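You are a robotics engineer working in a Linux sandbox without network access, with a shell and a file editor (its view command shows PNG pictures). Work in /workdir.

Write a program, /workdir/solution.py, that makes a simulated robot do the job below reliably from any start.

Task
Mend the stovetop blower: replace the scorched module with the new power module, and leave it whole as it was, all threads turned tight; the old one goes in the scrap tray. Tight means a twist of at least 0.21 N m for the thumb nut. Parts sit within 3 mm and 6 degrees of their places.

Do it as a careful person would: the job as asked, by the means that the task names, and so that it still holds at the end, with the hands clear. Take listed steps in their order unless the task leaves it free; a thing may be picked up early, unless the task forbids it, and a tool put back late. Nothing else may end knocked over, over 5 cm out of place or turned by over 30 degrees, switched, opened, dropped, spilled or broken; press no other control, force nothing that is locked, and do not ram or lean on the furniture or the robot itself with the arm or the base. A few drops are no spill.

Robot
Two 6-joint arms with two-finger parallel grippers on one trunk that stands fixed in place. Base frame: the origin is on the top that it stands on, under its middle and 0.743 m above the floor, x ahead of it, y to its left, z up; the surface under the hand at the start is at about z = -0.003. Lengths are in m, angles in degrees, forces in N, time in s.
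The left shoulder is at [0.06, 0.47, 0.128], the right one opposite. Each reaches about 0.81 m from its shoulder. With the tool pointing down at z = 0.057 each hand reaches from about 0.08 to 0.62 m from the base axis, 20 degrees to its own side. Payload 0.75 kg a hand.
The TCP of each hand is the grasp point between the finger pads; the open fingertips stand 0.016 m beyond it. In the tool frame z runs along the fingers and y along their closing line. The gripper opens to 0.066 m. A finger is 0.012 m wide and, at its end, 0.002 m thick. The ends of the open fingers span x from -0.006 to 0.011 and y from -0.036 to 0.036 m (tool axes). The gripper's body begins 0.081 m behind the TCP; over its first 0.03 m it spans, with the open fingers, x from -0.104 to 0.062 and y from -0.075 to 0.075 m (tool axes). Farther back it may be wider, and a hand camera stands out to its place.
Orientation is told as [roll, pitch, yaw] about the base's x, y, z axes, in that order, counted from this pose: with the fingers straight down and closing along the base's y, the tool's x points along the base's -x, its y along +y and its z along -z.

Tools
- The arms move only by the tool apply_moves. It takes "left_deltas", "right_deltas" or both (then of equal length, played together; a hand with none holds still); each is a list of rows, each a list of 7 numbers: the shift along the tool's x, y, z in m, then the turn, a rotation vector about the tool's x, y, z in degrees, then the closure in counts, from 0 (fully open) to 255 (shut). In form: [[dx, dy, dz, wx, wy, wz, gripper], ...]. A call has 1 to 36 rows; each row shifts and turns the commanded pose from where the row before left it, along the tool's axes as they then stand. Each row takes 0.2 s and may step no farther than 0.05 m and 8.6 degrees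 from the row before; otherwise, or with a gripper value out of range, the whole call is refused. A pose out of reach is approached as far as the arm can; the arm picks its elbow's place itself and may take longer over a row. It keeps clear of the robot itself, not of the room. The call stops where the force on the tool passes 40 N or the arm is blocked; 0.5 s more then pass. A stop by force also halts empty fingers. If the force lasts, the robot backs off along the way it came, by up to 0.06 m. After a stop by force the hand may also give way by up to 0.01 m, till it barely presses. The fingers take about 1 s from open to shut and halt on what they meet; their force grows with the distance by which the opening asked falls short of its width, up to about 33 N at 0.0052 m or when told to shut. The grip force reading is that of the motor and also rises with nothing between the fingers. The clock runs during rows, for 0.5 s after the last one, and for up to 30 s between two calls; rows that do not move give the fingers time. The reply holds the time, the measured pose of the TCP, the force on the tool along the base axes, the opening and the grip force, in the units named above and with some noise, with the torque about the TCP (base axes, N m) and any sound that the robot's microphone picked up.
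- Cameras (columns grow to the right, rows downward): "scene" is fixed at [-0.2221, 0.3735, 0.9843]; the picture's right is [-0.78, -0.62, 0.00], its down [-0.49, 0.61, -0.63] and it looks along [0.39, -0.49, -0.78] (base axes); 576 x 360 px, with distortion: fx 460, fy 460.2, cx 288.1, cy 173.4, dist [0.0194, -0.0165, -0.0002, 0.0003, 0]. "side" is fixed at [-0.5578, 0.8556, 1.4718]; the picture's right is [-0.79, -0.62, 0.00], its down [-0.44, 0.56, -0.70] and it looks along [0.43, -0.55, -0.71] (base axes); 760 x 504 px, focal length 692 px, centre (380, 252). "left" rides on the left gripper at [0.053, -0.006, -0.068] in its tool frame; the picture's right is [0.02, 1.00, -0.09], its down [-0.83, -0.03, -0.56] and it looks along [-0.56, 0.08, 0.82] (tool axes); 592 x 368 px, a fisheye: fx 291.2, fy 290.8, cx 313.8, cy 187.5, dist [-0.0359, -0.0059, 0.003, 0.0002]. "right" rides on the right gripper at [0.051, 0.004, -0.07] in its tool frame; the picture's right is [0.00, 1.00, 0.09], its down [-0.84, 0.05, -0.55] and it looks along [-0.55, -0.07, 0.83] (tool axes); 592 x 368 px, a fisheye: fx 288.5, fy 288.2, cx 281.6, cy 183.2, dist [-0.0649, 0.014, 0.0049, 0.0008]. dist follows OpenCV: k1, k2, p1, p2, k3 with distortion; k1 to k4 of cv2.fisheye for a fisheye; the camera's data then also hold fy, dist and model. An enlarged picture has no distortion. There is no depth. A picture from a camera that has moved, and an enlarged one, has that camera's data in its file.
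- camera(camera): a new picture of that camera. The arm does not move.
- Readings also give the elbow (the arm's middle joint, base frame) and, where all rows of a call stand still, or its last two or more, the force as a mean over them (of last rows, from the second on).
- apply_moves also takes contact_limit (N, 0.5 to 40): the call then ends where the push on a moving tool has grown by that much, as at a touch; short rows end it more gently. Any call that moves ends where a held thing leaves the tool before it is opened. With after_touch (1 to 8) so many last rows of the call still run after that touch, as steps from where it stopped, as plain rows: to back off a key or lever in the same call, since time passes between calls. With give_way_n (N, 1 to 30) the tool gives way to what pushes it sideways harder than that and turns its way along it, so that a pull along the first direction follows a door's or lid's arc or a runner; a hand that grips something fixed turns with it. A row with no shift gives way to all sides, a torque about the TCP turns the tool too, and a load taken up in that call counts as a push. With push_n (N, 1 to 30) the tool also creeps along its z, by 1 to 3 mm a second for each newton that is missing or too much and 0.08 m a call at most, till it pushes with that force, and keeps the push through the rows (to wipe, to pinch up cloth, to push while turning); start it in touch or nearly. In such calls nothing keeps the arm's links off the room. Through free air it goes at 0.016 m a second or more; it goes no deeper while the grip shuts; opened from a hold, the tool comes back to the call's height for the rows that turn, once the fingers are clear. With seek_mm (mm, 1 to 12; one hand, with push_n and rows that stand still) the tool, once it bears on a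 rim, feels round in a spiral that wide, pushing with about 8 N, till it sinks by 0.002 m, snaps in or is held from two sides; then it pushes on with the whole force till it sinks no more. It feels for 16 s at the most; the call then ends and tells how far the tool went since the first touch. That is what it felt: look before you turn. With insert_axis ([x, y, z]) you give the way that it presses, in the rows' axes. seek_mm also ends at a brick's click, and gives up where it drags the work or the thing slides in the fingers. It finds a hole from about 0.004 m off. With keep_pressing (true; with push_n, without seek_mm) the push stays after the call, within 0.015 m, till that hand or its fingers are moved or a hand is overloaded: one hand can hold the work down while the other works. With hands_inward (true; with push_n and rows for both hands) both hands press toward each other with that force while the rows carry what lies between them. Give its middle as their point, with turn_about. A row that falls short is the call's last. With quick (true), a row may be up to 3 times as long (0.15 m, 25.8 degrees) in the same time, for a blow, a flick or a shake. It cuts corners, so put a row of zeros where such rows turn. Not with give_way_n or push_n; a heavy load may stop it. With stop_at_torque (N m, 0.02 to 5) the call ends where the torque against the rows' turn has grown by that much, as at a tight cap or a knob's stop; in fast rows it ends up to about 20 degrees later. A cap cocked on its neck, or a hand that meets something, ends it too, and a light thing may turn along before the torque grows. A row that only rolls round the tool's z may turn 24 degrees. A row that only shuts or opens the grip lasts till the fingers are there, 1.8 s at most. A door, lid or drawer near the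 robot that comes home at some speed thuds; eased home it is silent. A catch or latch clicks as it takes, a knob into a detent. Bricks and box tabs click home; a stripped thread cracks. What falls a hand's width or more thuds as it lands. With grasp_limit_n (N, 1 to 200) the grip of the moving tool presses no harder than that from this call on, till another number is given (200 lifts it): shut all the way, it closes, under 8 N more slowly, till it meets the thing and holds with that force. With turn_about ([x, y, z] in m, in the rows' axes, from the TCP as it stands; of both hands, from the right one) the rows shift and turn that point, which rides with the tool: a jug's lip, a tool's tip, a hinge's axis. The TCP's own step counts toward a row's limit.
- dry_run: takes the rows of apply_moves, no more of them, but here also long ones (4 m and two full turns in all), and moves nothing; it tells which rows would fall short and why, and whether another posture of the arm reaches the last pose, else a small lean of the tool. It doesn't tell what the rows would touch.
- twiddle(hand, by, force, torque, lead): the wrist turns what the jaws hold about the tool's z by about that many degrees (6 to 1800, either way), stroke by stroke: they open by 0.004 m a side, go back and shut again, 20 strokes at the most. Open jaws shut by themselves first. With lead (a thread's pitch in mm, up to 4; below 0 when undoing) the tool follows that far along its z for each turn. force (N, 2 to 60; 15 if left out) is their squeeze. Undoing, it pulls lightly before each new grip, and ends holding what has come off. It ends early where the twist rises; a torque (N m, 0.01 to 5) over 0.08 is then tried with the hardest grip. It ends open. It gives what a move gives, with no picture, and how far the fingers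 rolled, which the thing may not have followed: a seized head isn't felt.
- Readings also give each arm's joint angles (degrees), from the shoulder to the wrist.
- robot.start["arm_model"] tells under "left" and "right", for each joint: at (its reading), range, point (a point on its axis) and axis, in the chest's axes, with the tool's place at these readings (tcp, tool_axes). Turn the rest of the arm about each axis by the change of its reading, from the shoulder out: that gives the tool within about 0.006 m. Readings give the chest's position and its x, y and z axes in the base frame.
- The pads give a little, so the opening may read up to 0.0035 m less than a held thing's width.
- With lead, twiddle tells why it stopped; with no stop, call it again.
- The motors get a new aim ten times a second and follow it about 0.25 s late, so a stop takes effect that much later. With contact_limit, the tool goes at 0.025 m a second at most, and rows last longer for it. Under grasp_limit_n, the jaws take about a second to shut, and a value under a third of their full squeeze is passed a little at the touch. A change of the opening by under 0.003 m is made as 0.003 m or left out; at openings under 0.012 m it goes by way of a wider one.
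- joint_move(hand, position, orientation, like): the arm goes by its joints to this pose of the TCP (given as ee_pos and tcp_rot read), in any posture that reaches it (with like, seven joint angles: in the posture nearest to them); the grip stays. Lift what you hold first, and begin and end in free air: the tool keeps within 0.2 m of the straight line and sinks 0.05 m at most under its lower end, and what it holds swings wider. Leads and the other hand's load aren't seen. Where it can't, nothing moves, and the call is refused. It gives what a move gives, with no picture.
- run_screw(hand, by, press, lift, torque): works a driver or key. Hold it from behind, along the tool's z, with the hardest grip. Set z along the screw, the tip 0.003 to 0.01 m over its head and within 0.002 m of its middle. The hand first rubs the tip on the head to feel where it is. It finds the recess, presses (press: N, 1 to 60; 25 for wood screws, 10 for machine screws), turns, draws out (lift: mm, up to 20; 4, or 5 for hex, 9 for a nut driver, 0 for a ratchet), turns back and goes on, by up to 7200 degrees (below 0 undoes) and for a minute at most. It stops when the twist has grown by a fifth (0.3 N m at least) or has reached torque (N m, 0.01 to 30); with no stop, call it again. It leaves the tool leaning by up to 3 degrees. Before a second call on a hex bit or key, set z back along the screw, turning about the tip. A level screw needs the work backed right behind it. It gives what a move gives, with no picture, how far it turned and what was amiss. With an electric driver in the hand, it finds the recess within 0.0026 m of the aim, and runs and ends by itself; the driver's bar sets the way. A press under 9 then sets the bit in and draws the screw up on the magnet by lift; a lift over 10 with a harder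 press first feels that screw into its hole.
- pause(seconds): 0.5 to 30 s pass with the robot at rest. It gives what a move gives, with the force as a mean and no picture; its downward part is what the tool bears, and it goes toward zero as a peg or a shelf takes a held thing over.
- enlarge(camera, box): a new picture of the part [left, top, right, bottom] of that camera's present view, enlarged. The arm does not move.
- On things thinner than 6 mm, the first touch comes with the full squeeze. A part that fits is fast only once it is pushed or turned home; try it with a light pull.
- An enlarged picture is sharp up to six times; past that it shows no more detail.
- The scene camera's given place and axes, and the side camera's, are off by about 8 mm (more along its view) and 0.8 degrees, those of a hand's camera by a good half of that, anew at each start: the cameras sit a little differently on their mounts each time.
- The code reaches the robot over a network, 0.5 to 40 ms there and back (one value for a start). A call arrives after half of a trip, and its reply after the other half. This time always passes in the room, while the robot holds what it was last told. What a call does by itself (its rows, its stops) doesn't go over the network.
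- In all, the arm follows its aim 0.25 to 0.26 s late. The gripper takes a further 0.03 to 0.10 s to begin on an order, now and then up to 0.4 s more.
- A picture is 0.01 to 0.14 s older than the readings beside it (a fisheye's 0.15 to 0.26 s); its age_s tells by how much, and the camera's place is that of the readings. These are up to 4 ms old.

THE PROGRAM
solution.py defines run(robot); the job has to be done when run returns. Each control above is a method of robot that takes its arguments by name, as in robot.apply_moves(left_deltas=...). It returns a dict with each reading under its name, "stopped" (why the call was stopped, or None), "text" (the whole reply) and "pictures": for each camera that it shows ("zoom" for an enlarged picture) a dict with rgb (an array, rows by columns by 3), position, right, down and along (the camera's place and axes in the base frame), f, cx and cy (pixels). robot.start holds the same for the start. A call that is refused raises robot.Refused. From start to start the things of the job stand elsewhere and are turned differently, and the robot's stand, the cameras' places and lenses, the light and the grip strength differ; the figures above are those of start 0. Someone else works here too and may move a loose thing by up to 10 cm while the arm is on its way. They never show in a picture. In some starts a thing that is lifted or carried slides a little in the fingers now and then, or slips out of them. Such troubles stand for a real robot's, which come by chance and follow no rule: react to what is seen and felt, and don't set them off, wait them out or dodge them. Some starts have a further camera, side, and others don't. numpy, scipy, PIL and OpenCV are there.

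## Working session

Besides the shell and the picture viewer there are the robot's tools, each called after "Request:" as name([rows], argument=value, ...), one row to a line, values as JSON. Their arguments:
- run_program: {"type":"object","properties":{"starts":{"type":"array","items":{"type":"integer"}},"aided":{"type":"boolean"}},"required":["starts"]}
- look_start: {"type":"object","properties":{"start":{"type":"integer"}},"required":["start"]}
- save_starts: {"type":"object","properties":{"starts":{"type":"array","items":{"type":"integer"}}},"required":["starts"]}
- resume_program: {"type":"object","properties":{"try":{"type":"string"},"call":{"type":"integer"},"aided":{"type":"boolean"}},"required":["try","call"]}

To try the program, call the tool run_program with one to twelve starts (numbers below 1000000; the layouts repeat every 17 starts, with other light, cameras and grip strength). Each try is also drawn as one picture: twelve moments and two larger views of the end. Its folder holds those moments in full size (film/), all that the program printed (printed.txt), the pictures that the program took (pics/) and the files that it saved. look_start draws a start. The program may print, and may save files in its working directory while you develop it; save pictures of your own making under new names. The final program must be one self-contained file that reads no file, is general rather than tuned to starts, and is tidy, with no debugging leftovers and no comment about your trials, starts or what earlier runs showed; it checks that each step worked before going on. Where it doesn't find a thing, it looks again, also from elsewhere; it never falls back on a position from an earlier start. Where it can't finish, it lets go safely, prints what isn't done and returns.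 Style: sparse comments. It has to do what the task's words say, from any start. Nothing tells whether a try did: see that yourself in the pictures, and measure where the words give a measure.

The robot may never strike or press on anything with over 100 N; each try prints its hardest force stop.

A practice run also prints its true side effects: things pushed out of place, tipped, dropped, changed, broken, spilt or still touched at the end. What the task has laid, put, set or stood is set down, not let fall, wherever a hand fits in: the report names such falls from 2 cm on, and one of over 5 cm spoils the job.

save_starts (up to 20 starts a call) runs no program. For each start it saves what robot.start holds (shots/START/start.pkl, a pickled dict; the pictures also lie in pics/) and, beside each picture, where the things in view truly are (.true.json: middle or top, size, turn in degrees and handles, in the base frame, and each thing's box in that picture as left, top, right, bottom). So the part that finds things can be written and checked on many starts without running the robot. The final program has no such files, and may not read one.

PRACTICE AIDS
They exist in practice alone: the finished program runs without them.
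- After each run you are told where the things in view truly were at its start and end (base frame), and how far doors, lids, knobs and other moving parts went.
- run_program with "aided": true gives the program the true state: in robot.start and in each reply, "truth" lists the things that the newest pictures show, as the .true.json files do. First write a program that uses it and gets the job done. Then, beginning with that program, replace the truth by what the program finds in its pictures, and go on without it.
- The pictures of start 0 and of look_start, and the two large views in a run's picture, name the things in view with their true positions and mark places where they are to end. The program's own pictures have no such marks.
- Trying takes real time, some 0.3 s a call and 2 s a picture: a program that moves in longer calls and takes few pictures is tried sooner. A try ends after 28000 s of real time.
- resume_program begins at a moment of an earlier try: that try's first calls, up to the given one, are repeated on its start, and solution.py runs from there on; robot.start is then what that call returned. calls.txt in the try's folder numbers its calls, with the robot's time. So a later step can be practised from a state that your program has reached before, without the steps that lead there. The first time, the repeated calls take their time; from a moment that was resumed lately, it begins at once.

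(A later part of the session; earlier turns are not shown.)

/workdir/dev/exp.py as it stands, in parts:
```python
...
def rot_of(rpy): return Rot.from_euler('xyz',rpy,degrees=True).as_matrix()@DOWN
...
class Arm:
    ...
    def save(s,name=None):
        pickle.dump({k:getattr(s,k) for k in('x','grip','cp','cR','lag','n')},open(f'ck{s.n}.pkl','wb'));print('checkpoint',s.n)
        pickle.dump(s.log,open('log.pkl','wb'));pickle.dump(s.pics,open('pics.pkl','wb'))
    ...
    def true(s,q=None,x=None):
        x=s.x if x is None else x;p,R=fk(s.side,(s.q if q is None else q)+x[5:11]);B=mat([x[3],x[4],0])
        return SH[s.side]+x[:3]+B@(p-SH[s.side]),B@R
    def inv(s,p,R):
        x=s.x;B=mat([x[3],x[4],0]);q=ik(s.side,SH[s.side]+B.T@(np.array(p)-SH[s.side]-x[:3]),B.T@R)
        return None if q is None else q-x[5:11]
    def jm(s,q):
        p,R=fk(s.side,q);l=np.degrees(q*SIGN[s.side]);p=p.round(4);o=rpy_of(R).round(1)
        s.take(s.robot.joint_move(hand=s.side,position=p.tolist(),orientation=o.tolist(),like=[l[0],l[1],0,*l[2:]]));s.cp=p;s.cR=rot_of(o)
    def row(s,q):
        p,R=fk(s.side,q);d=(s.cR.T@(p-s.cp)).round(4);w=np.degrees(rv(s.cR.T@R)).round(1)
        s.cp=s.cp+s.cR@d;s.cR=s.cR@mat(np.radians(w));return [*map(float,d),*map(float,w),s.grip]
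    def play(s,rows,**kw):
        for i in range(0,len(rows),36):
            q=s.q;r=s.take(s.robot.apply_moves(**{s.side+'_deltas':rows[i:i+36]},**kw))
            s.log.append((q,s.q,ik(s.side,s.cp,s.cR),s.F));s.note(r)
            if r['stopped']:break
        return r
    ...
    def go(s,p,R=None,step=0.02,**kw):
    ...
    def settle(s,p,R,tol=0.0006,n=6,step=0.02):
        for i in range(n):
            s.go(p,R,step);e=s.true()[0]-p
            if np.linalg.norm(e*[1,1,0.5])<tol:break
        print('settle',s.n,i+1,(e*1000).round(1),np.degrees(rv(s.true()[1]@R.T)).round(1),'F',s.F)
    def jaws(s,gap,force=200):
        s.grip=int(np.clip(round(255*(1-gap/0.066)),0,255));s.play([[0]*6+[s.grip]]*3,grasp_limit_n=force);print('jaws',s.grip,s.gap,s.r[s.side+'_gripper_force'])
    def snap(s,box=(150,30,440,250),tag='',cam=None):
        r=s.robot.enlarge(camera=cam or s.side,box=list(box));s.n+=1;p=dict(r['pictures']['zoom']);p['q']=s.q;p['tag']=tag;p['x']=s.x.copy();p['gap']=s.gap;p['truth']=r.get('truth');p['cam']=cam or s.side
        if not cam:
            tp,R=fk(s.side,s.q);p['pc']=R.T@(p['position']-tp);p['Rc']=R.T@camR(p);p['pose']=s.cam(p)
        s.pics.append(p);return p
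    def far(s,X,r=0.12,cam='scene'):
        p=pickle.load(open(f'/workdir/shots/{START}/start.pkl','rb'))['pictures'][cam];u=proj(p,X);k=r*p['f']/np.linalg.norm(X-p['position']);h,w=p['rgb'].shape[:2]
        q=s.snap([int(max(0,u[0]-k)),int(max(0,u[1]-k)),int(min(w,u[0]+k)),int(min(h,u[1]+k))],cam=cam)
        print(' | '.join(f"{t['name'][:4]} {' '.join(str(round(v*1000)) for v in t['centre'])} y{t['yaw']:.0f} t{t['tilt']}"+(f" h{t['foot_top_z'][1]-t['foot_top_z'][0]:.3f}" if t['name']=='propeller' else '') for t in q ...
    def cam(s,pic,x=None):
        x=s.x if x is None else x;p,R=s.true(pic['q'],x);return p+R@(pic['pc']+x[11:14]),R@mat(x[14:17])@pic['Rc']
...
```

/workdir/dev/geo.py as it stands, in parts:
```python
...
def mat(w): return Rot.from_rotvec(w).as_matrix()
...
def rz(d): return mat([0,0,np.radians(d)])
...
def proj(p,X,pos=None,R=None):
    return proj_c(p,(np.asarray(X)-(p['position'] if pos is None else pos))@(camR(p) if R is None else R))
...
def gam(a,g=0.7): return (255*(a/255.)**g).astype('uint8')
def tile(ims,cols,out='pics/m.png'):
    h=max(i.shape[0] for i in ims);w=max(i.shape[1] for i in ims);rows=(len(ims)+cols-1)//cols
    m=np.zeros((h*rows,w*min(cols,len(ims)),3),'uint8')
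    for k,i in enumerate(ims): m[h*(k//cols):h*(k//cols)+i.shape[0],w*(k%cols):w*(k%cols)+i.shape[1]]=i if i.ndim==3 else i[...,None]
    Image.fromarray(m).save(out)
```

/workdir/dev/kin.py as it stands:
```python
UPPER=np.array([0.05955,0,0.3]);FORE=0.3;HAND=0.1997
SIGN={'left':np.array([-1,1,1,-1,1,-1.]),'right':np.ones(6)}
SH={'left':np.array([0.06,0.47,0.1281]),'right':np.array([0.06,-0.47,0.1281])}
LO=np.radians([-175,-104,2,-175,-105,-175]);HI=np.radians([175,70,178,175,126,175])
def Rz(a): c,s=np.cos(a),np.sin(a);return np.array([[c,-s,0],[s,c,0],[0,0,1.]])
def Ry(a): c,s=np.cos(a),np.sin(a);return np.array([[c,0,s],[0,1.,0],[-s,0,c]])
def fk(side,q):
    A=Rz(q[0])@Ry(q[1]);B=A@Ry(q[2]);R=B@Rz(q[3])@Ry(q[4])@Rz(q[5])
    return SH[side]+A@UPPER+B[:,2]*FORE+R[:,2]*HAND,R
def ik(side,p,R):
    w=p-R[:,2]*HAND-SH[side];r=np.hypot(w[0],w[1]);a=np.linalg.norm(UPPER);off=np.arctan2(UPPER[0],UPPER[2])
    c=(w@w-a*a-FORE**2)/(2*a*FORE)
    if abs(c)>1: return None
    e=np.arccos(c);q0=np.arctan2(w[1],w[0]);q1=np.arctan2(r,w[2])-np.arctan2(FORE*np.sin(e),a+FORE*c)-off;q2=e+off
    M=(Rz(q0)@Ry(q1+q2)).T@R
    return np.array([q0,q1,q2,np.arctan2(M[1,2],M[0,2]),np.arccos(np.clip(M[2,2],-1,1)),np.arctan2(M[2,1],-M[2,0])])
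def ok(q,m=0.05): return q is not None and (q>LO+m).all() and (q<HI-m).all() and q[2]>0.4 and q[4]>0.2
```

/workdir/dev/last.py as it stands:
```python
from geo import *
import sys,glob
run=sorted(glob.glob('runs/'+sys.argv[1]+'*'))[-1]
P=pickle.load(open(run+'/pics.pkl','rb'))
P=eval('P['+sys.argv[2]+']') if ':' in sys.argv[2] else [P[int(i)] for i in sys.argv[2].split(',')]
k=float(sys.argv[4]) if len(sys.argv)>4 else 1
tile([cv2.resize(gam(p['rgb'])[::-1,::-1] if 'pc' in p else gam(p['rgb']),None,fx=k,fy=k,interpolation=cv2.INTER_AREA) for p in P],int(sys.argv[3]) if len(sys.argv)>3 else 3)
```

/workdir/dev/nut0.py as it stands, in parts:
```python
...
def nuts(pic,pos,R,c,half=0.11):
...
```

Request:
resume_program(try="010_start3", call=36, aided=true)

```text
start 3: the program ran to its end; ended at 86 s after 44 calls; force stops 0; side effects: the hand isn't clear of sf foot; picture: runs/012_start3/film.png
truly, at the start (base frame, m): blower foot middle [0.248, 0.117, 0.078], turned -110.0 degrees; power module middle [0.112, 0.013, 0.0], turned 177.0 degrees; copper plate middle [0.248, 0.117, 0.095], turned -110.0 degrees; heat sink middle [0.248, 0.117, 0.119], turned -110.0 degrees; motor bracket middle [0.235, 0.122, 0.161], turned -110.0 degrees; propeller middle [0.205, 0.133, 0.167], turned -110.0 degrees; thumb nut middle [0.266, 0.168, 0.157], turned 0.0 degrees; thumb nut middle [0.229, 0.067, 0.156], turned -110.0 degrees; scorched module middle [0.248, 0.117, 0.084], turned -110.0 degrees; scrap top [0.051, -0.173, -0.002], turned -88.0 degrees; leaflet middle [0.466, 0.385, 0.132], turned -84.0 degrees
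truly, at the end (base frame, m): blower foot middle [0.249, 0.116, 0.078], turned -111.0 degrees; power module middle [0.112, 0.013, 0.0], turned 177.0 degrees; copper plate middle [0.249, 0.116, 0.095], turned -111.0 degrees; heat sink middle [0.249, 0.116, 0.119], turned -111.0 degrees; motor bracket middle [0.236, 0.121, 0.161], turned -111.0 degrees; propeller middle [0.206, 0.132, 0.167], turned -111.0 degrees; thumb nut middle [0.268, 0.166, 0.159], turned -12.0 degrees; thumb nut middle [0.23, 0.066, 0.156], turned -111.0 degrees; scorched module middle [0.249, 0.116, 0.084], turned -111.0 degrees; scrap top [0.051, -0.173, -0.002], turned -88.0 degrees; leaflet middle [0.466, 0.385, 0.132], turned -84.0 degrees; scrap tray middle [0.051, -0.173, 0.006], turned -88.0 degrees
jaws 120 0.0352 0.0
settle 42 4 [0.2 0.  0.5] [-0.  -0.2  0. ] F [ 0.7 -0.3 -4.2]
settle 46 3 [ 0.4 -0.4 -0.4] [-0.2 -0.1 -0. ] F [ 1.5 -3.3 -3.9]
blow 248 117 78 y-110 t0 | powe 112 13 0 y177 t0 | copp 248 117 95 y-110 t0 | heat 248 117 119 y-110 t0 | moto 235 122 161 y-110 t90 | prop 205 133 167 y-110 t90 h0.151 | thum 266 168 157 y0 t0 | thum 229 67 156 y-110 t0 | scor 248 117 84 y-110 t0
checkpoint 48
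jaws 255 0.0252 33.5
M [-0.19, -0.17, -0.03] [-2.1  3.1 -4.7] 0.0252 [ 0.9 -0.   7.3]
blow 248 117 78 y-110 t0 | powe 112 13 0 y177 t0 | copp 248 117 95 y-110 t0 | heat 248 117 119 y-110 t0 | moto 235 122 161 y-110 t90 | prop 205 133 167 y-110 t90 h0.150 | thum 266 168 157 y80 t0 | thum 229 67 156 y-110 t0 | scor 248 117 84 y-110 t0
jaws 255 0.0263 33.3
M [-0.11, -0.22, -0.08] [ 0.4 -0.8  0.4] 0.0259 [1.6 0.5 7.9]
blow 248 117 78 y-110 t0 | powe 112 13 0 y177 t0 | copp 248 117 95 y-110 t0 | heat 248 117 119 y-110 t0 | moto 235 122 161 y-110 t90 | prop 205 133 167 y-110 t90 h0.150 | thum 266 167 157 y161 t0 | thum 230 66 156 y-110 t0 | scor 248 117 84 y-110 t0
jaws 255 0.0266 32.9
M [-0.09, -0.17, -0.03] [-2.2  3.6 -2.7] 0.0266 [ 1.2 -0.1  8.2]
jaws 255 0.0259 32.7
M [0.01, -0.11, -0.05] [0.3 0.8 0. ] 0.0252 [2.9 0.5 9.2]
jaws 255 0.0255 33.2
M [-0.1, 0.0, -0.06] [ 1.6 -1.6  0.1] 0.0252 [ 1.7 -1.6  9.4]
blow 249 116 78 y-111 t0 | powe 112 13 0 y177 t0 | copp 249 116 95 y-111 t0 | heat 249 116 119 y-111 t0 | moto 236 121 161 y-111 t90 | prop 206 132 167 y-111 t90 h0.150 | thum 267 166 158 y34 t0 | thum 230 66 156 y-111 t0 | scor 249 116 84 y-111 t0
jaws 255 0.0266 32.8
M [0.32, 0.18, -0.02] [ 4.5 -6.6  0.9] 0.0266 [ 1.6 -1.7  9.7]
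jaws 255 0.0266 32.8
M [0.39, 0.11, -0.05] [ 4.5 -5.3  0.7] 0.0266 [ 1.9 -1.3  9.8]
jaws 255 0.0255 32.8
M [-0.05, -0.12, -0.02] [ 1.1  1.1 -0.2] 0.0252 [ 2.  -0.9 10.1]
jaws 255 0.0255 33.0
M [-0.2, -0.27, -0.03] [ 0.9 -0.8 -0.2] 0.0252 [ 2.  -1.4 10.2]
blow 249 116 78 y-111 t0 | powe 112 13 0 y177 t0 | copp 249 116 95 y-111 t0 | heat 249 116 119 y-111 t0 | moto 236 121 161 y-111 t90 | prop 206 132 167 y-111 t90 h0.150 | thum 268 166 159 y-12 t0 | thum 230 66 156 y-111 t0 | scor 249 116 84 y-111 t0
checkpoint 80
```

```bash
cd /workdir
cat > solution.py <<'E'
exec(open('/workdir/dev/exp.py').read())
def run(robot):
    a=Arm(robot,'left','/workdir/runs/012_start3/ck80.pkl');N=np.array([[0.2677,0.1662,0.1652],[0.2293,0.0669,0.1646]])
    op=a.grip
    for i in range(15):
        a.play(([[0]*6+[255]]+[[0,0,0,0,0,-20,255]]*4+[[0]*6+[op]]+[[0,0,0,0,0,20,op]]*4)*3)
        a.settle(N[0]+[0,0,0.009+(i+1)*0.00072],rot_of([0,0,-201]),n=2)
        p=a.snap((220,110,370,260));print(a.n,a.r['clock'],[(t['centre'],t['foot_top_z'],t['yaw'],t['tilt']) for t in p['truth'] if t['name']=='thumb nut' and t['centre'][1]>0.12])
        a.save()
E
```

```text
(no output)
```

Request:
resume_program(try="012_start3", call=80, aided=true)

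```text
start 3: the program ran to its end; ended at 243 s after 58 calls; force stops 0; side effects: the hand isn't clear of sf nut1; picture: runs/013_start3/film.png
truly, at the start (base frame, m): blower foot middle [0.248, 0.117, 0.078], turned -110.0 degrees; power module middle [0.112, 0.013, 0.0], turned 177.0 degrees; copper plate middle [0.248, 0.117, 0.095], turned -110.0 degrees; heat sink middle [0.248, 0.117, 0.119], turned -110.0 degrees; motor bracket middle [0.235, 0.122, 0.161], turned -110.0 degrees; propeller middle [0.205, 0.133, 0.167], turned -110.0 degrees; thumb nut middle [0.266, 0.168, 0.157], turned 0.0 degrees; thumb nut middle [0.229, 0.067, 0.156], turned -110.0 degrees; scorched module middle [0.248, 0.117, 0.084], turned -110.0 degrees; scrap top [0.051, -0.173, -0.002], turned -88.0 degrees; leaflet middle [0.466, 0.385, 0.132], turned -84.0 degrees
truly, at the end (base frame, m): blower foot middle [0.233, 0.117, 0.078], turned -97.0 degrees; power module middle [0.112, 0.013, 0.0], turned 177.0 degrees; copper plate middle [0.233, 0.117, 0.095], turned -97.0 degrees; heat sink middle [0.233, 0.117, 0.119], turned -97.0 degrees; motor bracket middle [0.219, 0.119, 0.161], turned -97.0 degrees; propeller middle [0.188, 0.123, 0.167], turned -97.0 degrees; thumb nut middle [0.239, 0.17, 0.163], turned -144.0 degrees; thumb nut middle [0.226, 0.063, 0.156], turned -97.0 degrees; scorched module middle [0.233, 0.117, 0.084], turned -97.0 degrees; scrap top [0.051, -0.173, -0.002], turned -88.0 degrees; leaflet middle [0.466, 0.385, 0.132], turned -84.0 degrees; scrap tray middle [0.051, -0.173, 0.006], turned -88.0 degrees
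settle 83 2 [0.6 0.2 0.2] [ 0.  -0.  -0.2] F [-6.   7.5 -3.8]
84 97.0 [([0.267, 0.166, 0.16], [0.151, 0.168], -174.0, 0)]
checkpoint 84
settle 87 2 [ 0.2  0.2 -1. ] [ 0.1  0.2 -0.1] F [ 5.5 -8.4  1.2]
88 107.7 [([0.268, 0.166, 0.16], [0.152, 0.168], 23.0, 0)]
checkpoint 88
settle 91 2 [ 0.2 -0.8  0.7] [-0.2 -0.1  0.1] F [ 4.7 -7.5  0.1]
92 118.5 [([0.267, 0.167, 0.161], [0.153, 0.169], -141.0, 0)]
checkpoint 92
settle 95 2 [-0.4  0.3  0. ] [0.  0.1 0.4] F [ 0.4  0.  -4.9]
96 129.3 [([0.267, 0.168, 0.161], [0.153, 0.169], 59.0, 0)]
checkpoint 96
settle 99 2 [0.3 1.3 0.3] [-0.  -0.1 -0.2] F [-4.9  7.9 -2.9]
100 139.7 [([0.269, 0.166, 0.162], [0.154, 0.17], -111.0, 0)]
checkpoint 100
settle 102 1 [-0.1 -0.4 -0.1] [0.1 0.  0.2] F [ 6.7 -8.8  1.9]
103 149.5 [([0.269, 0.166, 0.162], [0.154, 0.171], 90.0, 0)]
checkpoint 103
settle 106 2 [ 0.2 -0.1  0.7] [-0.1 -0.1 -0.1] F [-4.   6.6 -2. ]
107 159.5 [([0.267, 0.169, 0.163], [0.155, 0.171], -60.0, 0)]
checkpoint 107
settle 110 2 [-0.1  0.9  0.3] [ 0.3 -0.1 -0.2] F [ 1.  -3.  -3.9]
111 170.5 [([0.269, 0.166, 0.163], [0.155, 0.171], 139.0, 0)]
checkpoint 111
settle 114 2 [ 0.3 -0.4  2.1] [-0.2 -0.1 -0.2] F [ 3.8 -4.3 -0.1]
115 181.1 [([0.268, 0.169, 0.163], [0.155, 0.171], -33.0, 0)]
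checkpoint 115
settle 117 1 [ 0.1  0.2 -0.8] [0.1 0.  0. ] F [-5.3  6.8 -3.5]
118 189.8 [([0.268, 0.168, 0.163], [0.155, 0.171], 125.0, 0)]
checkpoint 118
settle 121 2 [-0.3  0.6 -0.2] [0.1 0.  0. ] F [ 6.6 -9.5  3.3]
122 200.8 [([0.268, 0.168, 0.163], [0.155, 0.171], -20.0, 0)]
checkpoint 122
settle 125 2 [ 0.9 -1.4 -0.1] [-0.2 -0.1  0. ] F [-2.5  2.8 -1.5]
126 210.9 [([0.267, 0.169, 0.163], [0.155, 0.171], 160.0, 0)]
checkpoint 126
settle 129 2 [-0.1 -0.2 -0.3] [ 0.1  0.2 -0.2] F [ 6.4 -8.6  2. ]
130 221.7 [([0.269, 0.167, 0.163], [0.155, 0.171], -1.0, 0)]
checkpoint 130
settle 133 2 [-0.2  0.2  0.2] [ 0.  -0.   0.2] F [-5.7  7.7 -2.2]
134 232.0 [([0.268, 0.168, 0.163], [0.155, 0.171], -175.0, 0)]
checkpoint 134
settle 137 2 [ 0.8 -0.3  0.4] [-0.   0.1 -0. ] F [-5.9  6.9 -3.1]
138 243.1 [([0.239, 0.17, 0.163], [0.154, 0.171], -144.0, 0)]
checkpoint 138
```

```bash
cd /workdir; python3 dev/last.py 013 -3: 3 0.8; tail -8 runs/013*/calls.txt; python3 -c "
import pickle,numpy as np
np.set_printoptions(suppress=True,linewidth=200)
for q0,q,c,F in pickle.load(open('runs/013_start3/log.pkl','rb'))[-7:]: print(np.degrees(q-c).round(2),np.degrees(q).round(1),F)"
```

```text
131 229.8 s apply_moves
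132 230.9 s apply_moves
133 232.0 s apply_moves
134 232.0 s enlarge
135 240.8 s apply_moves
136 241.9 s apply_moves
137 243.1 s apply_moves
138 243.1 s enlarge
[ 0.03  1.97 -0.15 -0.01  0.34  0.17] [-55.1   1.9  96.3  -1.5  81.8 143.4] [ 6.4 -8.6  2. ]
[ 0.02  1.74  0.31 -0.09  0.03 -0.62] [-55.1   1.7  96.7  -1.6  81.5 142.6] [ 3.  -6.  -1.1]
[ 0.01  1.66  0.79 -0.19 -0.05  0.1 ] [-55.1   1.6  96.3  -1.6  82.1 143.3] [ 0.9 -3.1 -2.9]
[-0.03  0.01  0.85 -0.08  0.23  0.  ] [-55.2   1.7  96.3  -1.4  81.8 142.9] [-5.7  7.7 -2.2]
[ 0.02  0.31  0.54  0.18  0.06 -0.68] [-55.1   2.   96.   -1.1  81.7 142.2] [-4.8  6.7 -3.7]
[ 0.08  1.78  0.06 -0.01 -0.18 -0.17] [-55.    1.6  96.3  -1.5  81.9 142.9] [ 6.2 -8.6  2.5]
[ 0.11  0.17  0.57 -0.01 -0.08  0.12] [-55.    1.9  95.9  -1.5  82.1 143.3] [-5.9  6.9 -3.1]
```

View /workdir/pics/m.png

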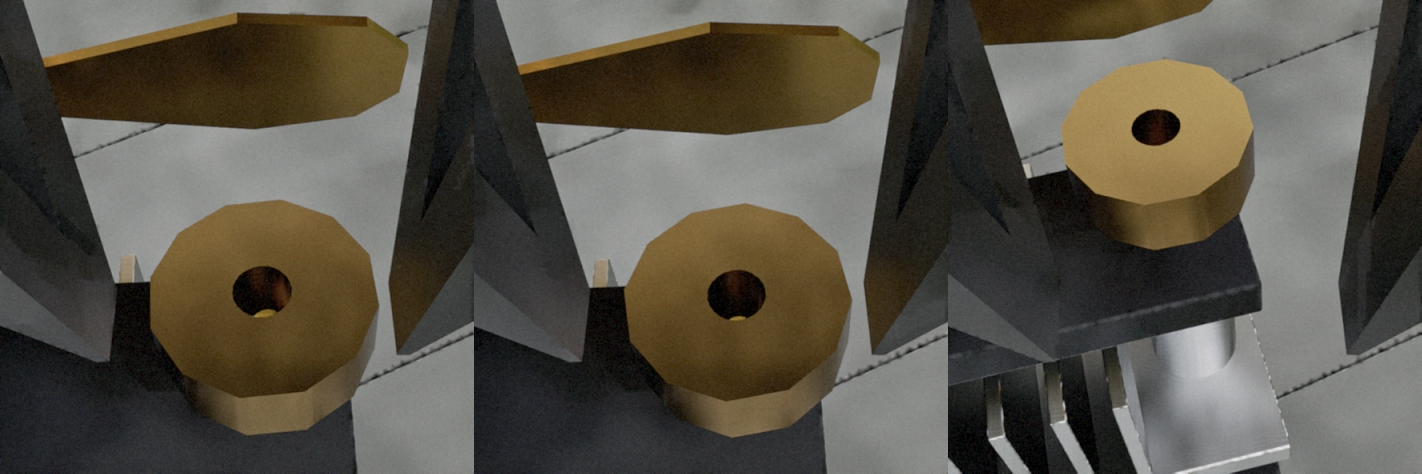

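```bash
cd /workdir
cat > solution.py <<'E'
exec(open('/workdir/dev/exp.py').read())
def run(robot):
    a=Arm(robot,'left','/workdir/runs/013_start3/ck115.pkl')
    def see(c):
        p=a.snap();f=nuts(p,*a.cam(p),c,0.03);print('seen',f[0][0],f[0][1]);return f[0][1]
    n=see([0.268,0.168,0.171]);R=rot_of([0,0,-200]);g=lambda n,dz:n-R[:,0]*0.002+[0,0,dz]
    a.settle(g(n,0.007),R,n=3);a.jaws(0,15);a.go(g(n,0.04),R,0.004);a.snap();a.far(n,0.07);a.go(g(n,0.1),R)
    t=np.array([0.2,0.33,0.0102]);R=rot_of([0,0,-150]);a.jm(a.inv(g(t,0.25),R));a.settle(g(t,0.03),R,n=2);a.go(g(t,0.006),R,0.004);print(a.true()[0],a.F);a.jaws(0.035,15);a.go(g(t,0.05),R);a.snap();a.go(g(t,0.27),R);a.save()
    n=np.array([0.2293,0.0669,0.1646]);R=rot_of([0,0,-100]);a.jm(a.inv(g(n,0.1),R));a.settle(g(n,0.04),R,n=2);n=see(n);a.settle(g(n,0.007),R,n=3);op=a.grip
    a.jaws(0,20)
    for i in range(7): a.play([[0,0,0,0,0,-1,255]]*2);print(a.r['left_moment'],np.degrees(a.q-ik('left',a.cp,a.cR)).round(2))
    a.far(n,0.07);a.grip=op;a.play([[0]*6+[op]]+[[0,0,0,0,0,14,op]]);a.save()
    for i in range(10):
        a.play(([[0]*6+[255]]+[[0,0,0,0,0,-20,255]]*4+[[0]*6+[255]]+[[0]*6+[op]]+[[0,0,0,0,0,20,op]]*4+[[0]*6+[op]])*3,grasp_limit_n=12)
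        if i%3==0:a.settle(g(n,0.007+(i+2)*0.00065),R,n=2);a.far(n,0.07)
    a.snap();a.save()
E
```

```text
(no output)
```

Request:
resume_program(try="013_start3", call=115, aided=true)

```text
start 3: the program crashed; ended at 230 s after 35 calls; force stops 0; side effects: sf prop is still touched; sf nut2 is still touched; picture: runs/014_start3/film.png
truly, at the start (base frame, m): blower foot middle [0.248, 0.117, 0.078], turned -110.0 degrees; power module middle [0.112, 0.013, 0.0], turned 177.0 degrees; copper plate middle [0.248, 0.117, 0.095], turned -110.0 degrees; heat sink middle [0.248, 0.117, 0.119], turned -110.0 degrees; motor bracket middle [0.235, 0.122, 0.161], turned -110.0 degrees; propeller middle [0.205, 0.133, 0.167], turned -110.0 degrees; thumb nut middle [0.266, 0.168, 0.157], turned 0.0 degrees; thumb nut middle [0.229, 0.067, 0.156], turned -110.0 degrees; scorched module middle [0.248, 0.117, 0.084], turned -110.0 degrees; scrap top [0.051, -0.173, -0.002], turned -88.0 degrees; leaflet middle [0.466, 0.385, 0.132], turned -84.0 degrees
truly, at the end (base frame, m): blower foot middle [0.259, 0.101, 0.078], turned -110.0 degrees; power module middle [0.112, 0.013, 0.0], turned 177.0 degrees; copper plate middle [0.26, 0.101, 0.095], turned -110.0 degrees; heat sink middle [0.259, 0.101, 0.12], turned -110.0 degrees; motor bracket middle [0.246, 0.106, 0.161], turned -110.0 degrees; propeller middle [0.215, 0.117, 0.166], turned -110.0 degrees; thumb nut middle [0.201, 0.329, 0.002], turned 14.0 degrees; thumb nut middle [0.241, 0.051, 0.157], turned -104.0 degrees; scorched module middle [0.259, 0.101, 0.084], turned -110.0 degrees; scrap top [0.051, -0.173, -0.002], turned -88.0 degrees; scrap tray middle [0.051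, -0.173, 0.006], turned -88.0 degrees; leaflet middle [0.466, 0.385, 0.132], turned -84.0 degrees
seen 0.77635574 [0.26802699 0.1688111  0.171     ]
settle 118 2 [ 0.4  0.3 -0.7] [-0.1 -0.   0.1] F [ 5.3 -9.2  2.5]
jaws 255 0.0263 11.9
blow 250 118 78 y-109 t0 | powe 112 13 0 y177 t0 | copp 250 118 95 y-109 t0 | heat 250 118 119 y-109 t0 | moto 237 123 161 y-109 t90 | prop 207 133 167 y-109 t90 h0.150 | thum 268 169 195 y-36 t0 | thum 232 67 156 y-109 t0 | scor 250 118 84 y-109 t0
settle 126 2 [ 0.3  0.2 -1.1] [-0.2 -0.2  0.2] F [-2.1  0.3  1.2]
[0.19910107 0.32849894 0.01760677] [ 0.8 -0.8  5.5]
jaws 120 0.0352 0.1
checkpoint 131
settle 134 2 [-0.7 -0.8 -6.6] [ 0.7  0.4 -0.4] F [  4.6 -11.5   1.3]
seen 0.20058736 [0.23196351 0.06700215 0.1646    ]
settle 138 3 [ 0.9  0.2 -2.2] [ 0.3 -0.1 -0. ] F [  4.2 -12.5   2.1]
jaws 255 0.0266 18.9
[-0.3, -0.05, -0.05] [-0.12  2.12  0.22 -0.16  0.05 -1.35]
[-0.28, -0.04, -0.04] [-0.13  2.16  0.15 -0.11  0.1  -3.67]
[0.19, 0.03, -0.09] [-0.14  2.16  0.15 -0.06  0.15 -5.28]
[-0.21, -0.16, 0.04] [-0.09  2.13  0.2  -0.15  0.1  -8.01]
[0.04, 0.0, -0.03] [-0.1   2.16  0.14 -0.12  0.17 -9.54]
[-0.18, 0.01, -0.21] [ -0.11   2.16   0.16  -0.12   0.13 -11.04]
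[0.21, 0.03, -0.33] [ -0.1    2.17   0.14  -0.09   0.19 -12.54]
blow 250 118 78 y-109 t0 | powe 112 13 0 y177 t0 | copp 250 118 95 y-109 t0 | heat 250 118 119 y-109 t0 | moto 237 122 161 y-109 t90 | prop 207 133 167 y-109 t90 h0.150 | thum 201 329 2 y14 t0 | thum 232 67 156 y-109 t0 | scor 250 118 84 y-109 t0
checkpoint 148
   ! 149 stopped in row 29 (left hand): the held thing left the tool; the commanded pose is now the measured one ['stopped in row 29 (left hand): the held thing left the tool; the commanded pose is now the measured one']
Traceback (most recent call last):
  File "solution.py", line 15, in run
    if i%3==0:a.settle(g(n,0.007+(i+2)*0.00065),R,n=2);a.far(n,0.07)
              ~~~~~~~~^^^^^^^^^^^^^^^^^^^^^^^^^^^^^^^^
  File "<string>", line 55, in settle
  File "<string>", line 49, in go
  File "<string>", line 36, in play
Refused: row 1 steps farther than a row can; nothing moved
```

```bash
cd /workdir; head -12 runs/014*/printed.txt
```

```text
seen 0.77635574 [0.26802699 0.1688111  0.171     ]
settle 118 2 [ 0.4  0.3 -0.7] [-0.1 -0.   0.1] F [ 5.3 -9.2  2.5]
jaws 255 0.0263 11.9
blow 250 118 78 y-109 t0 | powe 112 13 0 y177 t0 | copp 250 118 95 y-109 t0 | heat 250 118 119 y-109 t0 | moto 237 123 161 y-109 t90 | prop 207 133 167 y-109 t90 h0.150 | thum 268 169 195 y-36 t0 | thum 232 67 156 y-109 t0 | scor 250 118 84 y-109 t0
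settle 126 2 [ 0.3  0.2 -1.1] [-0.2 -0.2  0.2] F [-2.1  0.3  1.2]
[0.19910107 0.32849894 0.01760677] [ 0.8 -0.8  5.5]
jaws 120 0.0352 0.1
checkpoint 131
settle 134 2 [-0.7 -0.8 -6.6] [ 0.7  0.4 -0.4] F [  4.6 -11.5   1.3]
seen 0.20058736 [0.23196351 0.06700215 0.1646    ]
settle 138 3 [ 0.9  0.2 -2.2] [ 0.3 -0.1 -0. ] F [  4.2 -12.5   2.1]
jaws 255 0.0266 18.9
```

```bash
cd /workdir
cat > dev/t.py <<'E'
exec(open('/workdir/dev/exp.py').read())
ims=[]
for run,i in (('010',-4),('013',-1),('012',1)):
  pic=pickle.load(open(f'runs/{run}_start3/pics.pkl','rb'))[i];x=pic['x'];pc=pic['pc']+x[11:14];Rc=mat(x[14:17])@pic['Rc'];print(pic['gap'],pc)
  for sg in (1,-1):
    k=12;A,B=np.meshgrid(np.arange(-12,16,1/k),np.arange(-4,22,1/k));X=np.stack([A*1e-3,A*0+sg*pic['gap']/2,B*1e-3],-1)
    uv=proj(pic,X,pc,Rc).astype('f4');im=cv2.remap(gam(pic['rgb'],0.5),uv[...,0],uv[...,1],cv2.INTER_CUBIC)
    for t in range(-12,24,4):
        u=int((t+12)*k);v=int((t+4)*k);cv2.line(im,(u,0),(u,999),(0,200,0));cv2.line(im,(0,v),(999,v),(0,200,0));cv2.putText(im,str(t),(u,12),0,0.4,(255,255,0));cv2.putText(im,str(t),(0,v),0,0.4,(255,255,0))
    ims.append(im)
tile(ims[::2]+ims[1::2],3)
E
python3 dev/t.py
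```

```text
0.0492 [ 0.053257   -0.00720362 -0.07390926]
0.0352 [ 0.05312541 -0.00702423 -0.07359175]
0.0352 [ 0.05333959 -0.00715539 -0.07352298]
```

View /workdir/pics/m.png

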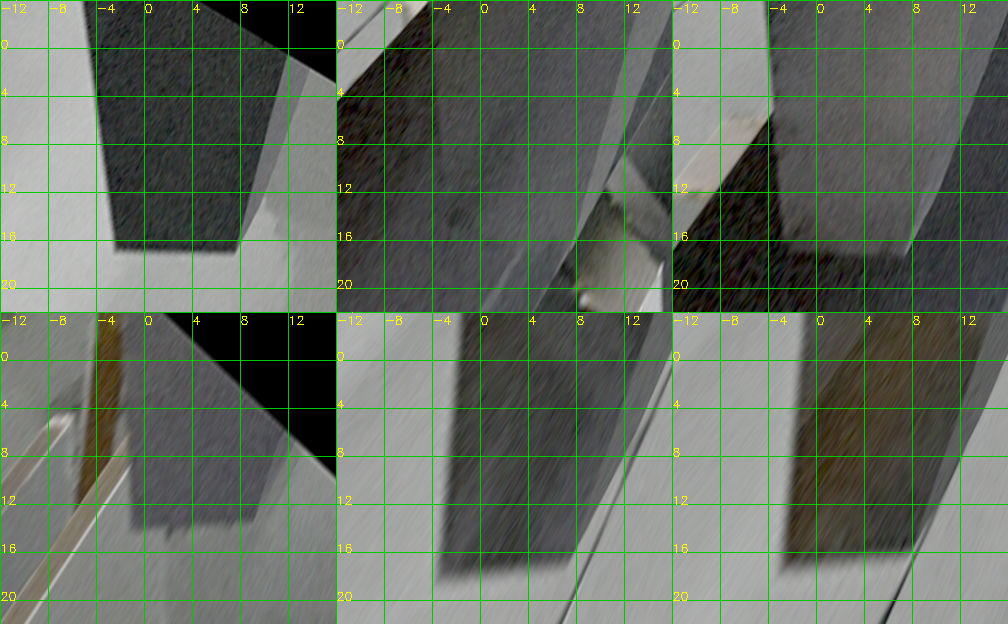

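```bash
cd /workdir
cat >> dev/exp.py <<'E'
def see(a,c):
    p=a.snap();f=nuts(p,*a.cam(p),c,0.03);print('seen',f[0][0],f[0][1]);return f[0][1]
def gp(n,R,dz): return np.array(n)-R[:,0]*0.0026+[0,0,dz]
def spin(a,degs):
    c0=ik(a.side,a.cp,a.cR);tip=lambda q:(lambda p,R:p+R@[0.0026,0,0.015])(*fk(a.side,q))[:2];t0=tip(c0);rows=[]
    for d in degs:
        c=c0.copy();c[5]+=np.radians(d)
        for _ in range(2):
            J=np.array([(tip(c+1e-4*np.eye(6)[j])-tip(c))/1e-4 for j in(0,4)]).T;c[[0,4]]+=np.linalg.solve(J,t0-tip(c))
        rows.append(a.row(c))
    return rows
def gr(a,g,n=1): a.grip=g;return [[0]*6+[g]]*n
E
cat > solution.py <<'E'
exec(open('/workdir/dev/exp.py').read())
def run(robot):
    a=Arm(robot,'left','/workdir/runs/014_start3/ck131.pkl');a.lag[1,1]=0.035
    n=np.array([0.232,0.067,0.1646]);R=rot_of([0,0,-100]);a.jm(a.inv(gp(n,R,0.1),R));a.settle(gp(n,R,0.04),R,n=2);n=see(a,n);a.settle(gp(n,R,0.008),R,n=3);n=see(a,n);a.settle(gp(n,R,0.008),R,n=3);op=a.grip;a.save()
    a.jaws(0);q=a.q
    for i in range(10): a.play(spin(a,[-1,-2]));print(a.r['left_moment'],np.degrees(a.q-q)[5].round(2),np.degrees(a.q-ik('left',a.cp,a.cR))[5].round(2),a.gap)
    a.far(n,0.07);a.play(gr(a,op)+spin(a,[7,14,20]));a.save()
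    for i in range(12):
        rows=[]
        for k in range(3): rows+=gr(a,255)+spin(a,[-20,-40,-60,-80,-80])+gr(a,op)+spin(a,[20,40,60,80,80])
        if a.play(rows,quick=True)['stopped']: break
        if i%3==0:n=see(a,n+[0,0,0.0007 if i==0 else 0.002]);a.settle(gp(n,R,0.008),R,n=2);a.far(n,0.07);a.save()
    a.snap();a.save()
E
```

```text
(no output)
```

Request:
resume_program(try="014_start3", call=131, aided=true)

```text
start 3: the program ran to its end; ended at 341 s after 51 calls; force stops 0; side effects: the hand isn't clear of sf foot; picture: runs/015_start3/film.png
truly, at the start (base frame, m): blower foot middle [0.248, 0.117, 0.078], turned -110.0 degrees; power module middle [0.112, 0.013, 0.0], turned 177.0 degrees; copper plate middle [0.248, 0.117, 0.095], turned -110.0 degrees; heat sink middle [0.248, 0.117, 0.119], turned -110.0 degrees; motor bracket middle [0.235, 0.122, 0.161], turned -110.0 degrees; propeller middle [0.205, 0.133, 0.167], turned -110.0 degrees; thumb nut middle [0.266, 0.168, 0.157], turned 0.0 degrees; thumb nut middle [0.229, 0.067, 0.156], turned -110.0 degrees; scorched module middle [0.248, 0.117, 0.084], turned -110.0 degrees; scrap top [0.051, -0.173, -0.002], turned -88.0 degrees; leaflet middle [0.466, 0.385, 0.132], turned -84.0 degrees
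truly, at the end (base frame, m): blower foot middle [0.251, 0.116, 0.078], turned -108.0 degrees; power module middle [0.112, 0.013, 0.0], turned 177.0 degrees; copper plate middle [0.251, 0.116, 0.095], turned -108.0 degrees; heat sink middle [0.251, 0.116, 0.119], turned -108.0 degrees; motor bracket middle [0.238, 0.12, 0.161], turned -108.0 degrees; propeller middle [0.207, 0.13, 0.167], turned -108.0 degrees; thumb nut middle [0.201, 0.329, 0.002], turned 9.0 degrees; thumb nut middle [0.235, 0.065, 0.163], turned -177.0 degrees; scorched module middle [0.251, 0.116, 0.084], turned -108.0 degrees; scrap top [0.051, -0.173, -0.002], turned -88.0 degrees; scrap tray middle [0.051, -0.173, 0.006], turned -88.0 degrees; leaflet middle [0.466, 0.385, 0.132], turned -84.0 degrees
ttle 134 2 [-0.3 -0.8 -1.8] [-0.1 -0.  -0.4] F [  7.  -13.    4.3]
seen 0.33226687 [0.23196915 0.06710959 0.16459999]
settle 138 3 [ 0.3 -0.1  0.1] [ 0.3 -0.1  0.1] F [ 1.1 -3.3 -3.3]
seen 0.27669504 [0.2327838  0.06658475 0.16459999]
settle 142 3 [ 1.  -0.1 -0.7] [-0.1  0.2  0. ] F [ 2.7 -3.7 -3.1]
checkpoint 142
jaws 255 0.0263 33.0
[0.28, 0.12, -0.2] -1.19 0.71 0.0263
[0.29, 0.14, -0.13] -3.08 0.81 0.0263
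[0.29, 0.11, -0.08] -5.4 0.49 0.0259
[-0.34, -0.06, 0.01] -7.58 0.29 0.0255
[0.3, 0.1, -0.02] -9.69 0.17 0.0252
[0.3, 0.16, -0.18] -11.09 0.76 0.0252
[-0.19, 0.01, -0.3] -12.38 1.46 0.0252
[-0.05, 0.25, -0.36] -14.66 1.16 0.0252
[0.29, -0.07, -0.37] -16.02 1.79 0.0252
[0.25, -0.05, -0.34] -18.19 1.61 0.0252
blow 251 118 78 y-109 t0 | powe 112 13 0 y177 t0 | copp 251 118 95 y-108 t0 | heat 251 118 120 y-108 t0 | moto 237 123 161 y-108 t90 | prop 207 133 167 y-108 t90 h0.150 | thum 201 329 2 y9 t0 | thum 234 67 157 y-104 t0 | scor 251 118 84 y-109 t0
checkpoint 155
seen 0.2940327 [0.23478961 0.06627521 0.16529998]
settle 159 2 [-0.2  0.5 -0.4] [0.2 0.  0.1] F [-2.7  9.2 -2. ]
blow 251 118 78 y-108 t0 | powe 112 13 0 y177 t0 | copp 251 118 95 y-108 t0 | heat 251 118 119 y-108 t0 | moto 238 122 161 y-108 t90 | prop 208 132 167 y-108 t90 h0.150 | thum 201 329 2 y9 t0 | thum 234 67 157 y114 t0 | scor 251 118 84 y-108 t0
checkpoint 160
seen 0.32549778 [0.23525914 0.06513737 0.16729999]
settle 166 2 [-0.7 -0.4  1.7] [-0.2  0.  -0.5] F [  4.6 -12.2   2.4]
blow 252 117 78 y-107 t0 | powe 112 13 0 y177 t0 | copp 252 117 95 y-107 t0 | heat 252 117 119 y-107 t0 | moto 238 121 161 y-107 t90 | prop 208 130 167 y-107 t90 h0.150 | thum 201 329 2 y9 t0 | thum 236 65 159 y92 t0 | scor 252 117 84 y-107 t0
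checkpoint 167
seen 0.5057983 [0.23415444 0.06477723 0.16929999]
settle 172 1 [-0.1  0.4 -0.6] [-0.  -0.  -0.3] F [ 1.1 -1.4  3.6]
blow 251 116 78 y-108 t0 | powe 112 13 0 y177 t0 | copp 251 117 95 y-108 t0 | heat 251 117 119 y-108 t0 | moto 237 121 161 y-108 t90 | prop 207 131 167 y-108 t90 h0.150 | thum 201 329 2 y9 t0 | thum 234 65 161 y69 t0 | scor 251 117 84 y-108 t0
checkpoint 173
seen 0.69472903 [0.23402847 0.06518833 0.17129999]
settle 178 1 [-0.1 -0.   0.8] [-0.1 -0.2  0.3] F [ 1.6 -3.9 -2. ]
blow 251 116 78 y-108 t0 | powe 112 13 0 y177 t0 | copp 251 116 95 y-108 t0 | heat 251 116 119 y-108 t0 | moto 237 121 161 y-108 t90 | prop 207 130 167 y-108 t90 h0.150 | thum 201 329 2 y9 t0 | thum 234 65 163 y54 t0 | scor 251 116 84 y-108 t0
checkpoint 179
checkpoint 182
```

```bash
cd /workdir
cat > solution.py <<'E'
exec(open('/workdir/dev/exp.py').read())
def run(robot):
    a=Arm(robot,'left','/workdir/runs/015_start3/ck182.pkl');s=1.072
    R=rot_of([0,0,-100]);n=see(a,[0.235,0.065,0.171]);a.settle(gp(n,R,0.008),R,n=3);a.jaws(0,15);a.go(gp(n,R,0.04),R,0.004);a.snap();a.go(gp(n,R,0.1),R)
    t=np.array([0.245,0.33,0.0102]);R=rot_of([0,0,-180]);a.jm(a.inv(gp(t,R,0.25),R));a.settle(gp(t,R,0.03),R,n=2);a.go(gp(t,R,0.007),R,0.004);a.jaws(0.04,15);a.go(gp(t,R,0.27),R);a.far(n,0.1);a.save()
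    T={t['name']:t for t in a.pics[-1]['truth']};f=T['blower foot'];Rb=rz(f['yaw']);o=np.r_[f['centre'][:2],-0.006];W=lambda *v:o+Rb@np.array(v)*s/1000
    R=rot_of([0,0,f['yaw']-90]);g=W(0,-8,157);a.jm(a.inv(gp(g,R,0.12),R));a.settle(gp(g,R,0.06),R,n=2);a.snap();a.settle(gp(g,R,0.0168),R,n=4);a.snap();a.jaws(0);a.far(g,0.1)
    for dz in (0.01,0.02,0.035):
        a.go(gp(g,R,0.0168+dz),R,0.002);print(a.true()[0]-gp(g,R,0.0168),a.F);a.snap((130,40,460,300));a.far(g,0.1)
    a.go(gp(g,R,0.11),R);a.save()
    Rp=rz(0)@mat([np.radians(-41.2),0,0]);e=np.array([0.07,0.2,-0.006]);g2=e+Rp@(np.array([0,-8,157])-[0,15,136])*s/1000;R=Rp@rot_of([0,0,-90]);tp=g2-R@[0.0026,0,0.0168]
    a.go(tp+[0,0,0.22],R);a.settle(tp+[0,0,0.015],R,n=3);a.far(e,0.12);a.snap();a.save();a.go(tp-[0,0,0.001],R,0.002);print(a.true()[0]-tp,a.F);a.far(e,0.12);a.jaws(0.045);a.far(e,0.12);a.snap();a.go(tp-0.06*R[:,2],R);a.snap();a.far(e,0.12);a.save()
E
```

```text
(no output)
```

Request:
resume_program(try="015_start3", call=182, aided=true)

```text
start 3: the program ran to its end; ended at 395 s after 49 calls; force stops 0; side effects: the hand isn't clear of sf motor; picture: runs/016_start3/film.png
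truly, at the start (base frame, m): blower foot middle [0.248, 0.117, 0.078], turned -110.0 degrees; power module middle [0.112, 0.013, 0.0], turned 177.0 degrees; copper plate middle [0.248, 0.117, 0.095], turned -110.0 degrees; heat sink middle [0.248, 0.117, 0.119], turned -110.0 degrees; motor bracket middle [0.235, 0.122, 0.161], turned -110.0 degrees; propeller middle [0.205, 0.133, 0.167], turned -110.0 degrees; thumb nut middle [0.266, 0.168, 0.157], turned 0.0 degrees; thumb nut middle [0.229, 0.067, 0.156], turned -110.0 degrees; scorched module middle [0.248, 0.117, 0.084], turned -110.0 degrees; scrap top [0.051, -0.173, -0.002], turned -88.0 degrees; leaflet middle [0.466, 0.385, 0.132], turned -84.0 degrees
truly, at the end (base frame, m): blower foot middle [0.251, 0.116, 0.078], turned -108.0 degrees; power module middle [0.112, 0.013, 0.0], turned 177.0 degrees; copper plate middle [0.251, 0.116, 0.095], turned -108.0 degrees; heat sink middle [0.251, 0.116, 0.12], turned -108.0 degrees; motor bracket middle [0.072, 0.189, 0.03], turned 1.0 degrees; propeller middle [0.072, 0.169, 0.056], turned 1.0 degrees; thumb nut middle [0.201, 0.329, 0.002], turned 9.0 degrees; thumb nut middle [0.244, 0.331, 0.002], turned 103.0 degrees; scorched module middle [0.251, 0.116, 0.084], turned -108.0 degrees; scrap top [0.051, -0.173, -0.002], turned -88.0 degrees; scrap tray middle [0.051, -0.173, 0.006], turned -88.0 degrees; leaflet middle [0.466, 0.385, 0.132], turned -84.0 degrees
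.3  0.9] [-0.1  0.  -0.1] F [-0.1 -0.5 -5.6]
jaws 255 0.0292 33.5
blow 251 116 78 y-108 t0 | powe 112 13 0 y177 t0 | copp 251 116 95 y-108 t0 | heat 251 116 120 y-108 t0 | moto 237 120 161 y-108 t90 | prop 207 129 167 y-108 t90 h0.151 | thum 201 329 2 y9 t0 | thum 244 331 2 y103 t0 | scor 251 116 84 y-108 t0
[-0.00032699 -0.0000224   0.00950484] [ 0.   0.7 -7.7]
blow 251 116 78 y-108 t0 | powe 112 13 0 y177 t0 | copp 251 116 95 y-108 t0 | heat 251 116 120 y-108 t0 | moto 237 120 169 y-107 t90 | prop 207 129 175 y-107 t90 h0.152 | thum 201 329 2 y9 t0 | thum 244 331 2 y103 t0 | scor 251 116 84 y-108 t0
[-0.0000152  -0.00044007  0.01670274] [-0.5  0.4 -7.5]
blow 251 116 78 y-108 t0 | powe 112 13 0 y177 t0 | copp 251 116 95 y-108 t0 | heat 251 116 120 y-108 t0 | moto 238 120 176 y-107 t90 | prop 207 129 182 y-107 t90 h0.152 | thum 201 329 2 y9 t0 | thum 244 331 2 y103 t0 | scor 251 116 84 y-108 t0
[-0.00028359 -0.00018224  0.03400478] [-0.1 -1.9 -7.5]
blow 251 116 78 y-108 t0 | powe 112 13 0 y177 t0 | copp 251 116 95 y-108 t0 | heat 251 116 120 y-108 t0 | moto 238 120 194 y-107 t90 | prop 207 129 200 y-107 t90 h0.151 | thum 201 329 2 y9 t0 | thum 244 331 2 y103 t0 | scor 251 116 84 y-108 t0
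checkpoint 217
settle 221 3 [ 0.4  2.3 -2.2] [ 0.8 -0.3  0.2] F [ 0.1  1.2 -1.3]
blow 251 116 78 y-108 t0 | powe 112 13 0 y177 t0 | copp 251 116 95 y-108 t0 | heat 251 116 120 y-108 t0 | moto 70 193 40 y0 t49 | prop 70 172 66 y0 t49 h0.132 | thum 201 329 2 y9 t0 | thum 244 331 2 y103 t0 | scor 251 116 84 y-108 t0
checkpoint 223
[ 0.00211455 -0.00160012  0.00138978] [-3.1  1.1 10.2]
blow 251 116 78 y-108 t0 | powe 112 13 0 y177 t0 | copp 251 116 95 y-108 t0 | heat 251 116 120 y-108 t0 | moto 72 189 30 y1 t48 | prop 72 169 56 y1 t48 h0.129 | thum 201 329 2 y9 t0 | thum 244 331 2 y103 t0 | scor 251 116 84 y-108 t0
jaws 81 0.0451 0.0
blow 251 116 78 y-108 t0 | powe 112 13 0 y177 t0 | copp 251 116 95 y-108 t0 | heat 251 116 120 y-108 t0 | moto 72 189 30 y1 t48 | prop 72 169 56 y1 t48 h0.129 | thum 201 329 2 y9 t0 | thum 244 331 2 y103 t0 | scor 251 116 84 y-108 t0
   ! 229 None ["left hand out of reach, approached as far as the arm can: row 1 (row 1: the arm can't take that pose from this posture; short by 0.009 m and 1.0 degrees)"]
blow 251 116 78 y-108 t0 | powe 112 13 0 y177 t0 | copp 251 116 95 y-108 t0 | heat 251 116 120 y-108 t0 | moto 72 189 30 y1 t48 | prop 72 169 56 y1 t48 h0.129 | thum 201 329 2 y9 t0 | thum 244 331 2 y103 t0 | scor 251 116 84 y-108 t0
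checkpoint 231
```

```bash
cd /workdir; head -12 runs/016*/printed.txt;python3 dev/last.py 016 0,3,9,10,16,17 3 0.9
```

```text
seen 0.6649069 [0.23494859 0.06465031 0.171     ]
settle 186 3 [-0.1  0.  -1.6] [ 0.2  0.1 -0.2] F [ 0.8 -4.7 -2.6]
jaws 255 0.0266 16.0
settle 193 2 [ 1.1 -0.8  0.8] [-0.2 -0.2  0. ] F [ 1.8 -0.8  4.7]
jaws 100 0.0403 0.0
blow 251 116 78 y-108 t0 | powe 112 13 0 y177 t0 | copp 251 116 95 y-108 t0 | heat 251 116 119 y-108 t0 | moto 238 120 161 y-108 t90 | prop 207 130 167 y-108 t90 h0.150 | thum 201 329 2 y9 t0 | thum 244 331 2 y103 t0 | scor 251 116 84 y-108 t0
checkpoint 197
settle 199 1 [-0.3  0.4  0.7] [ 0.1 -0.1 -0.1] F [  6.1 -11.    4.5]
settle 204 4 [-0.4 -0.3  0.9] [-0.1  0.  -0.1] F [-0.1 -0.5 -5.6]
jaws 255 0.0292 33.5
blow 251 116 78 y-108 t0 | powe 112 13 0 y177 t0 | copp 251 116 95 y-108 t0 | heat 251 116 120 y-108 t0 | moto 237 120 161 y-108 t90 | prop 207 129 167 y-108 t90 h0.151 | thum 201 329 2 y9 t0 | thum 244 331 2 y103 t0 | scor 251 116 84 y-108 t0
[-0.00032699 -0.0000224   0.00950484] [ 0.   0.7 -7.7]
```

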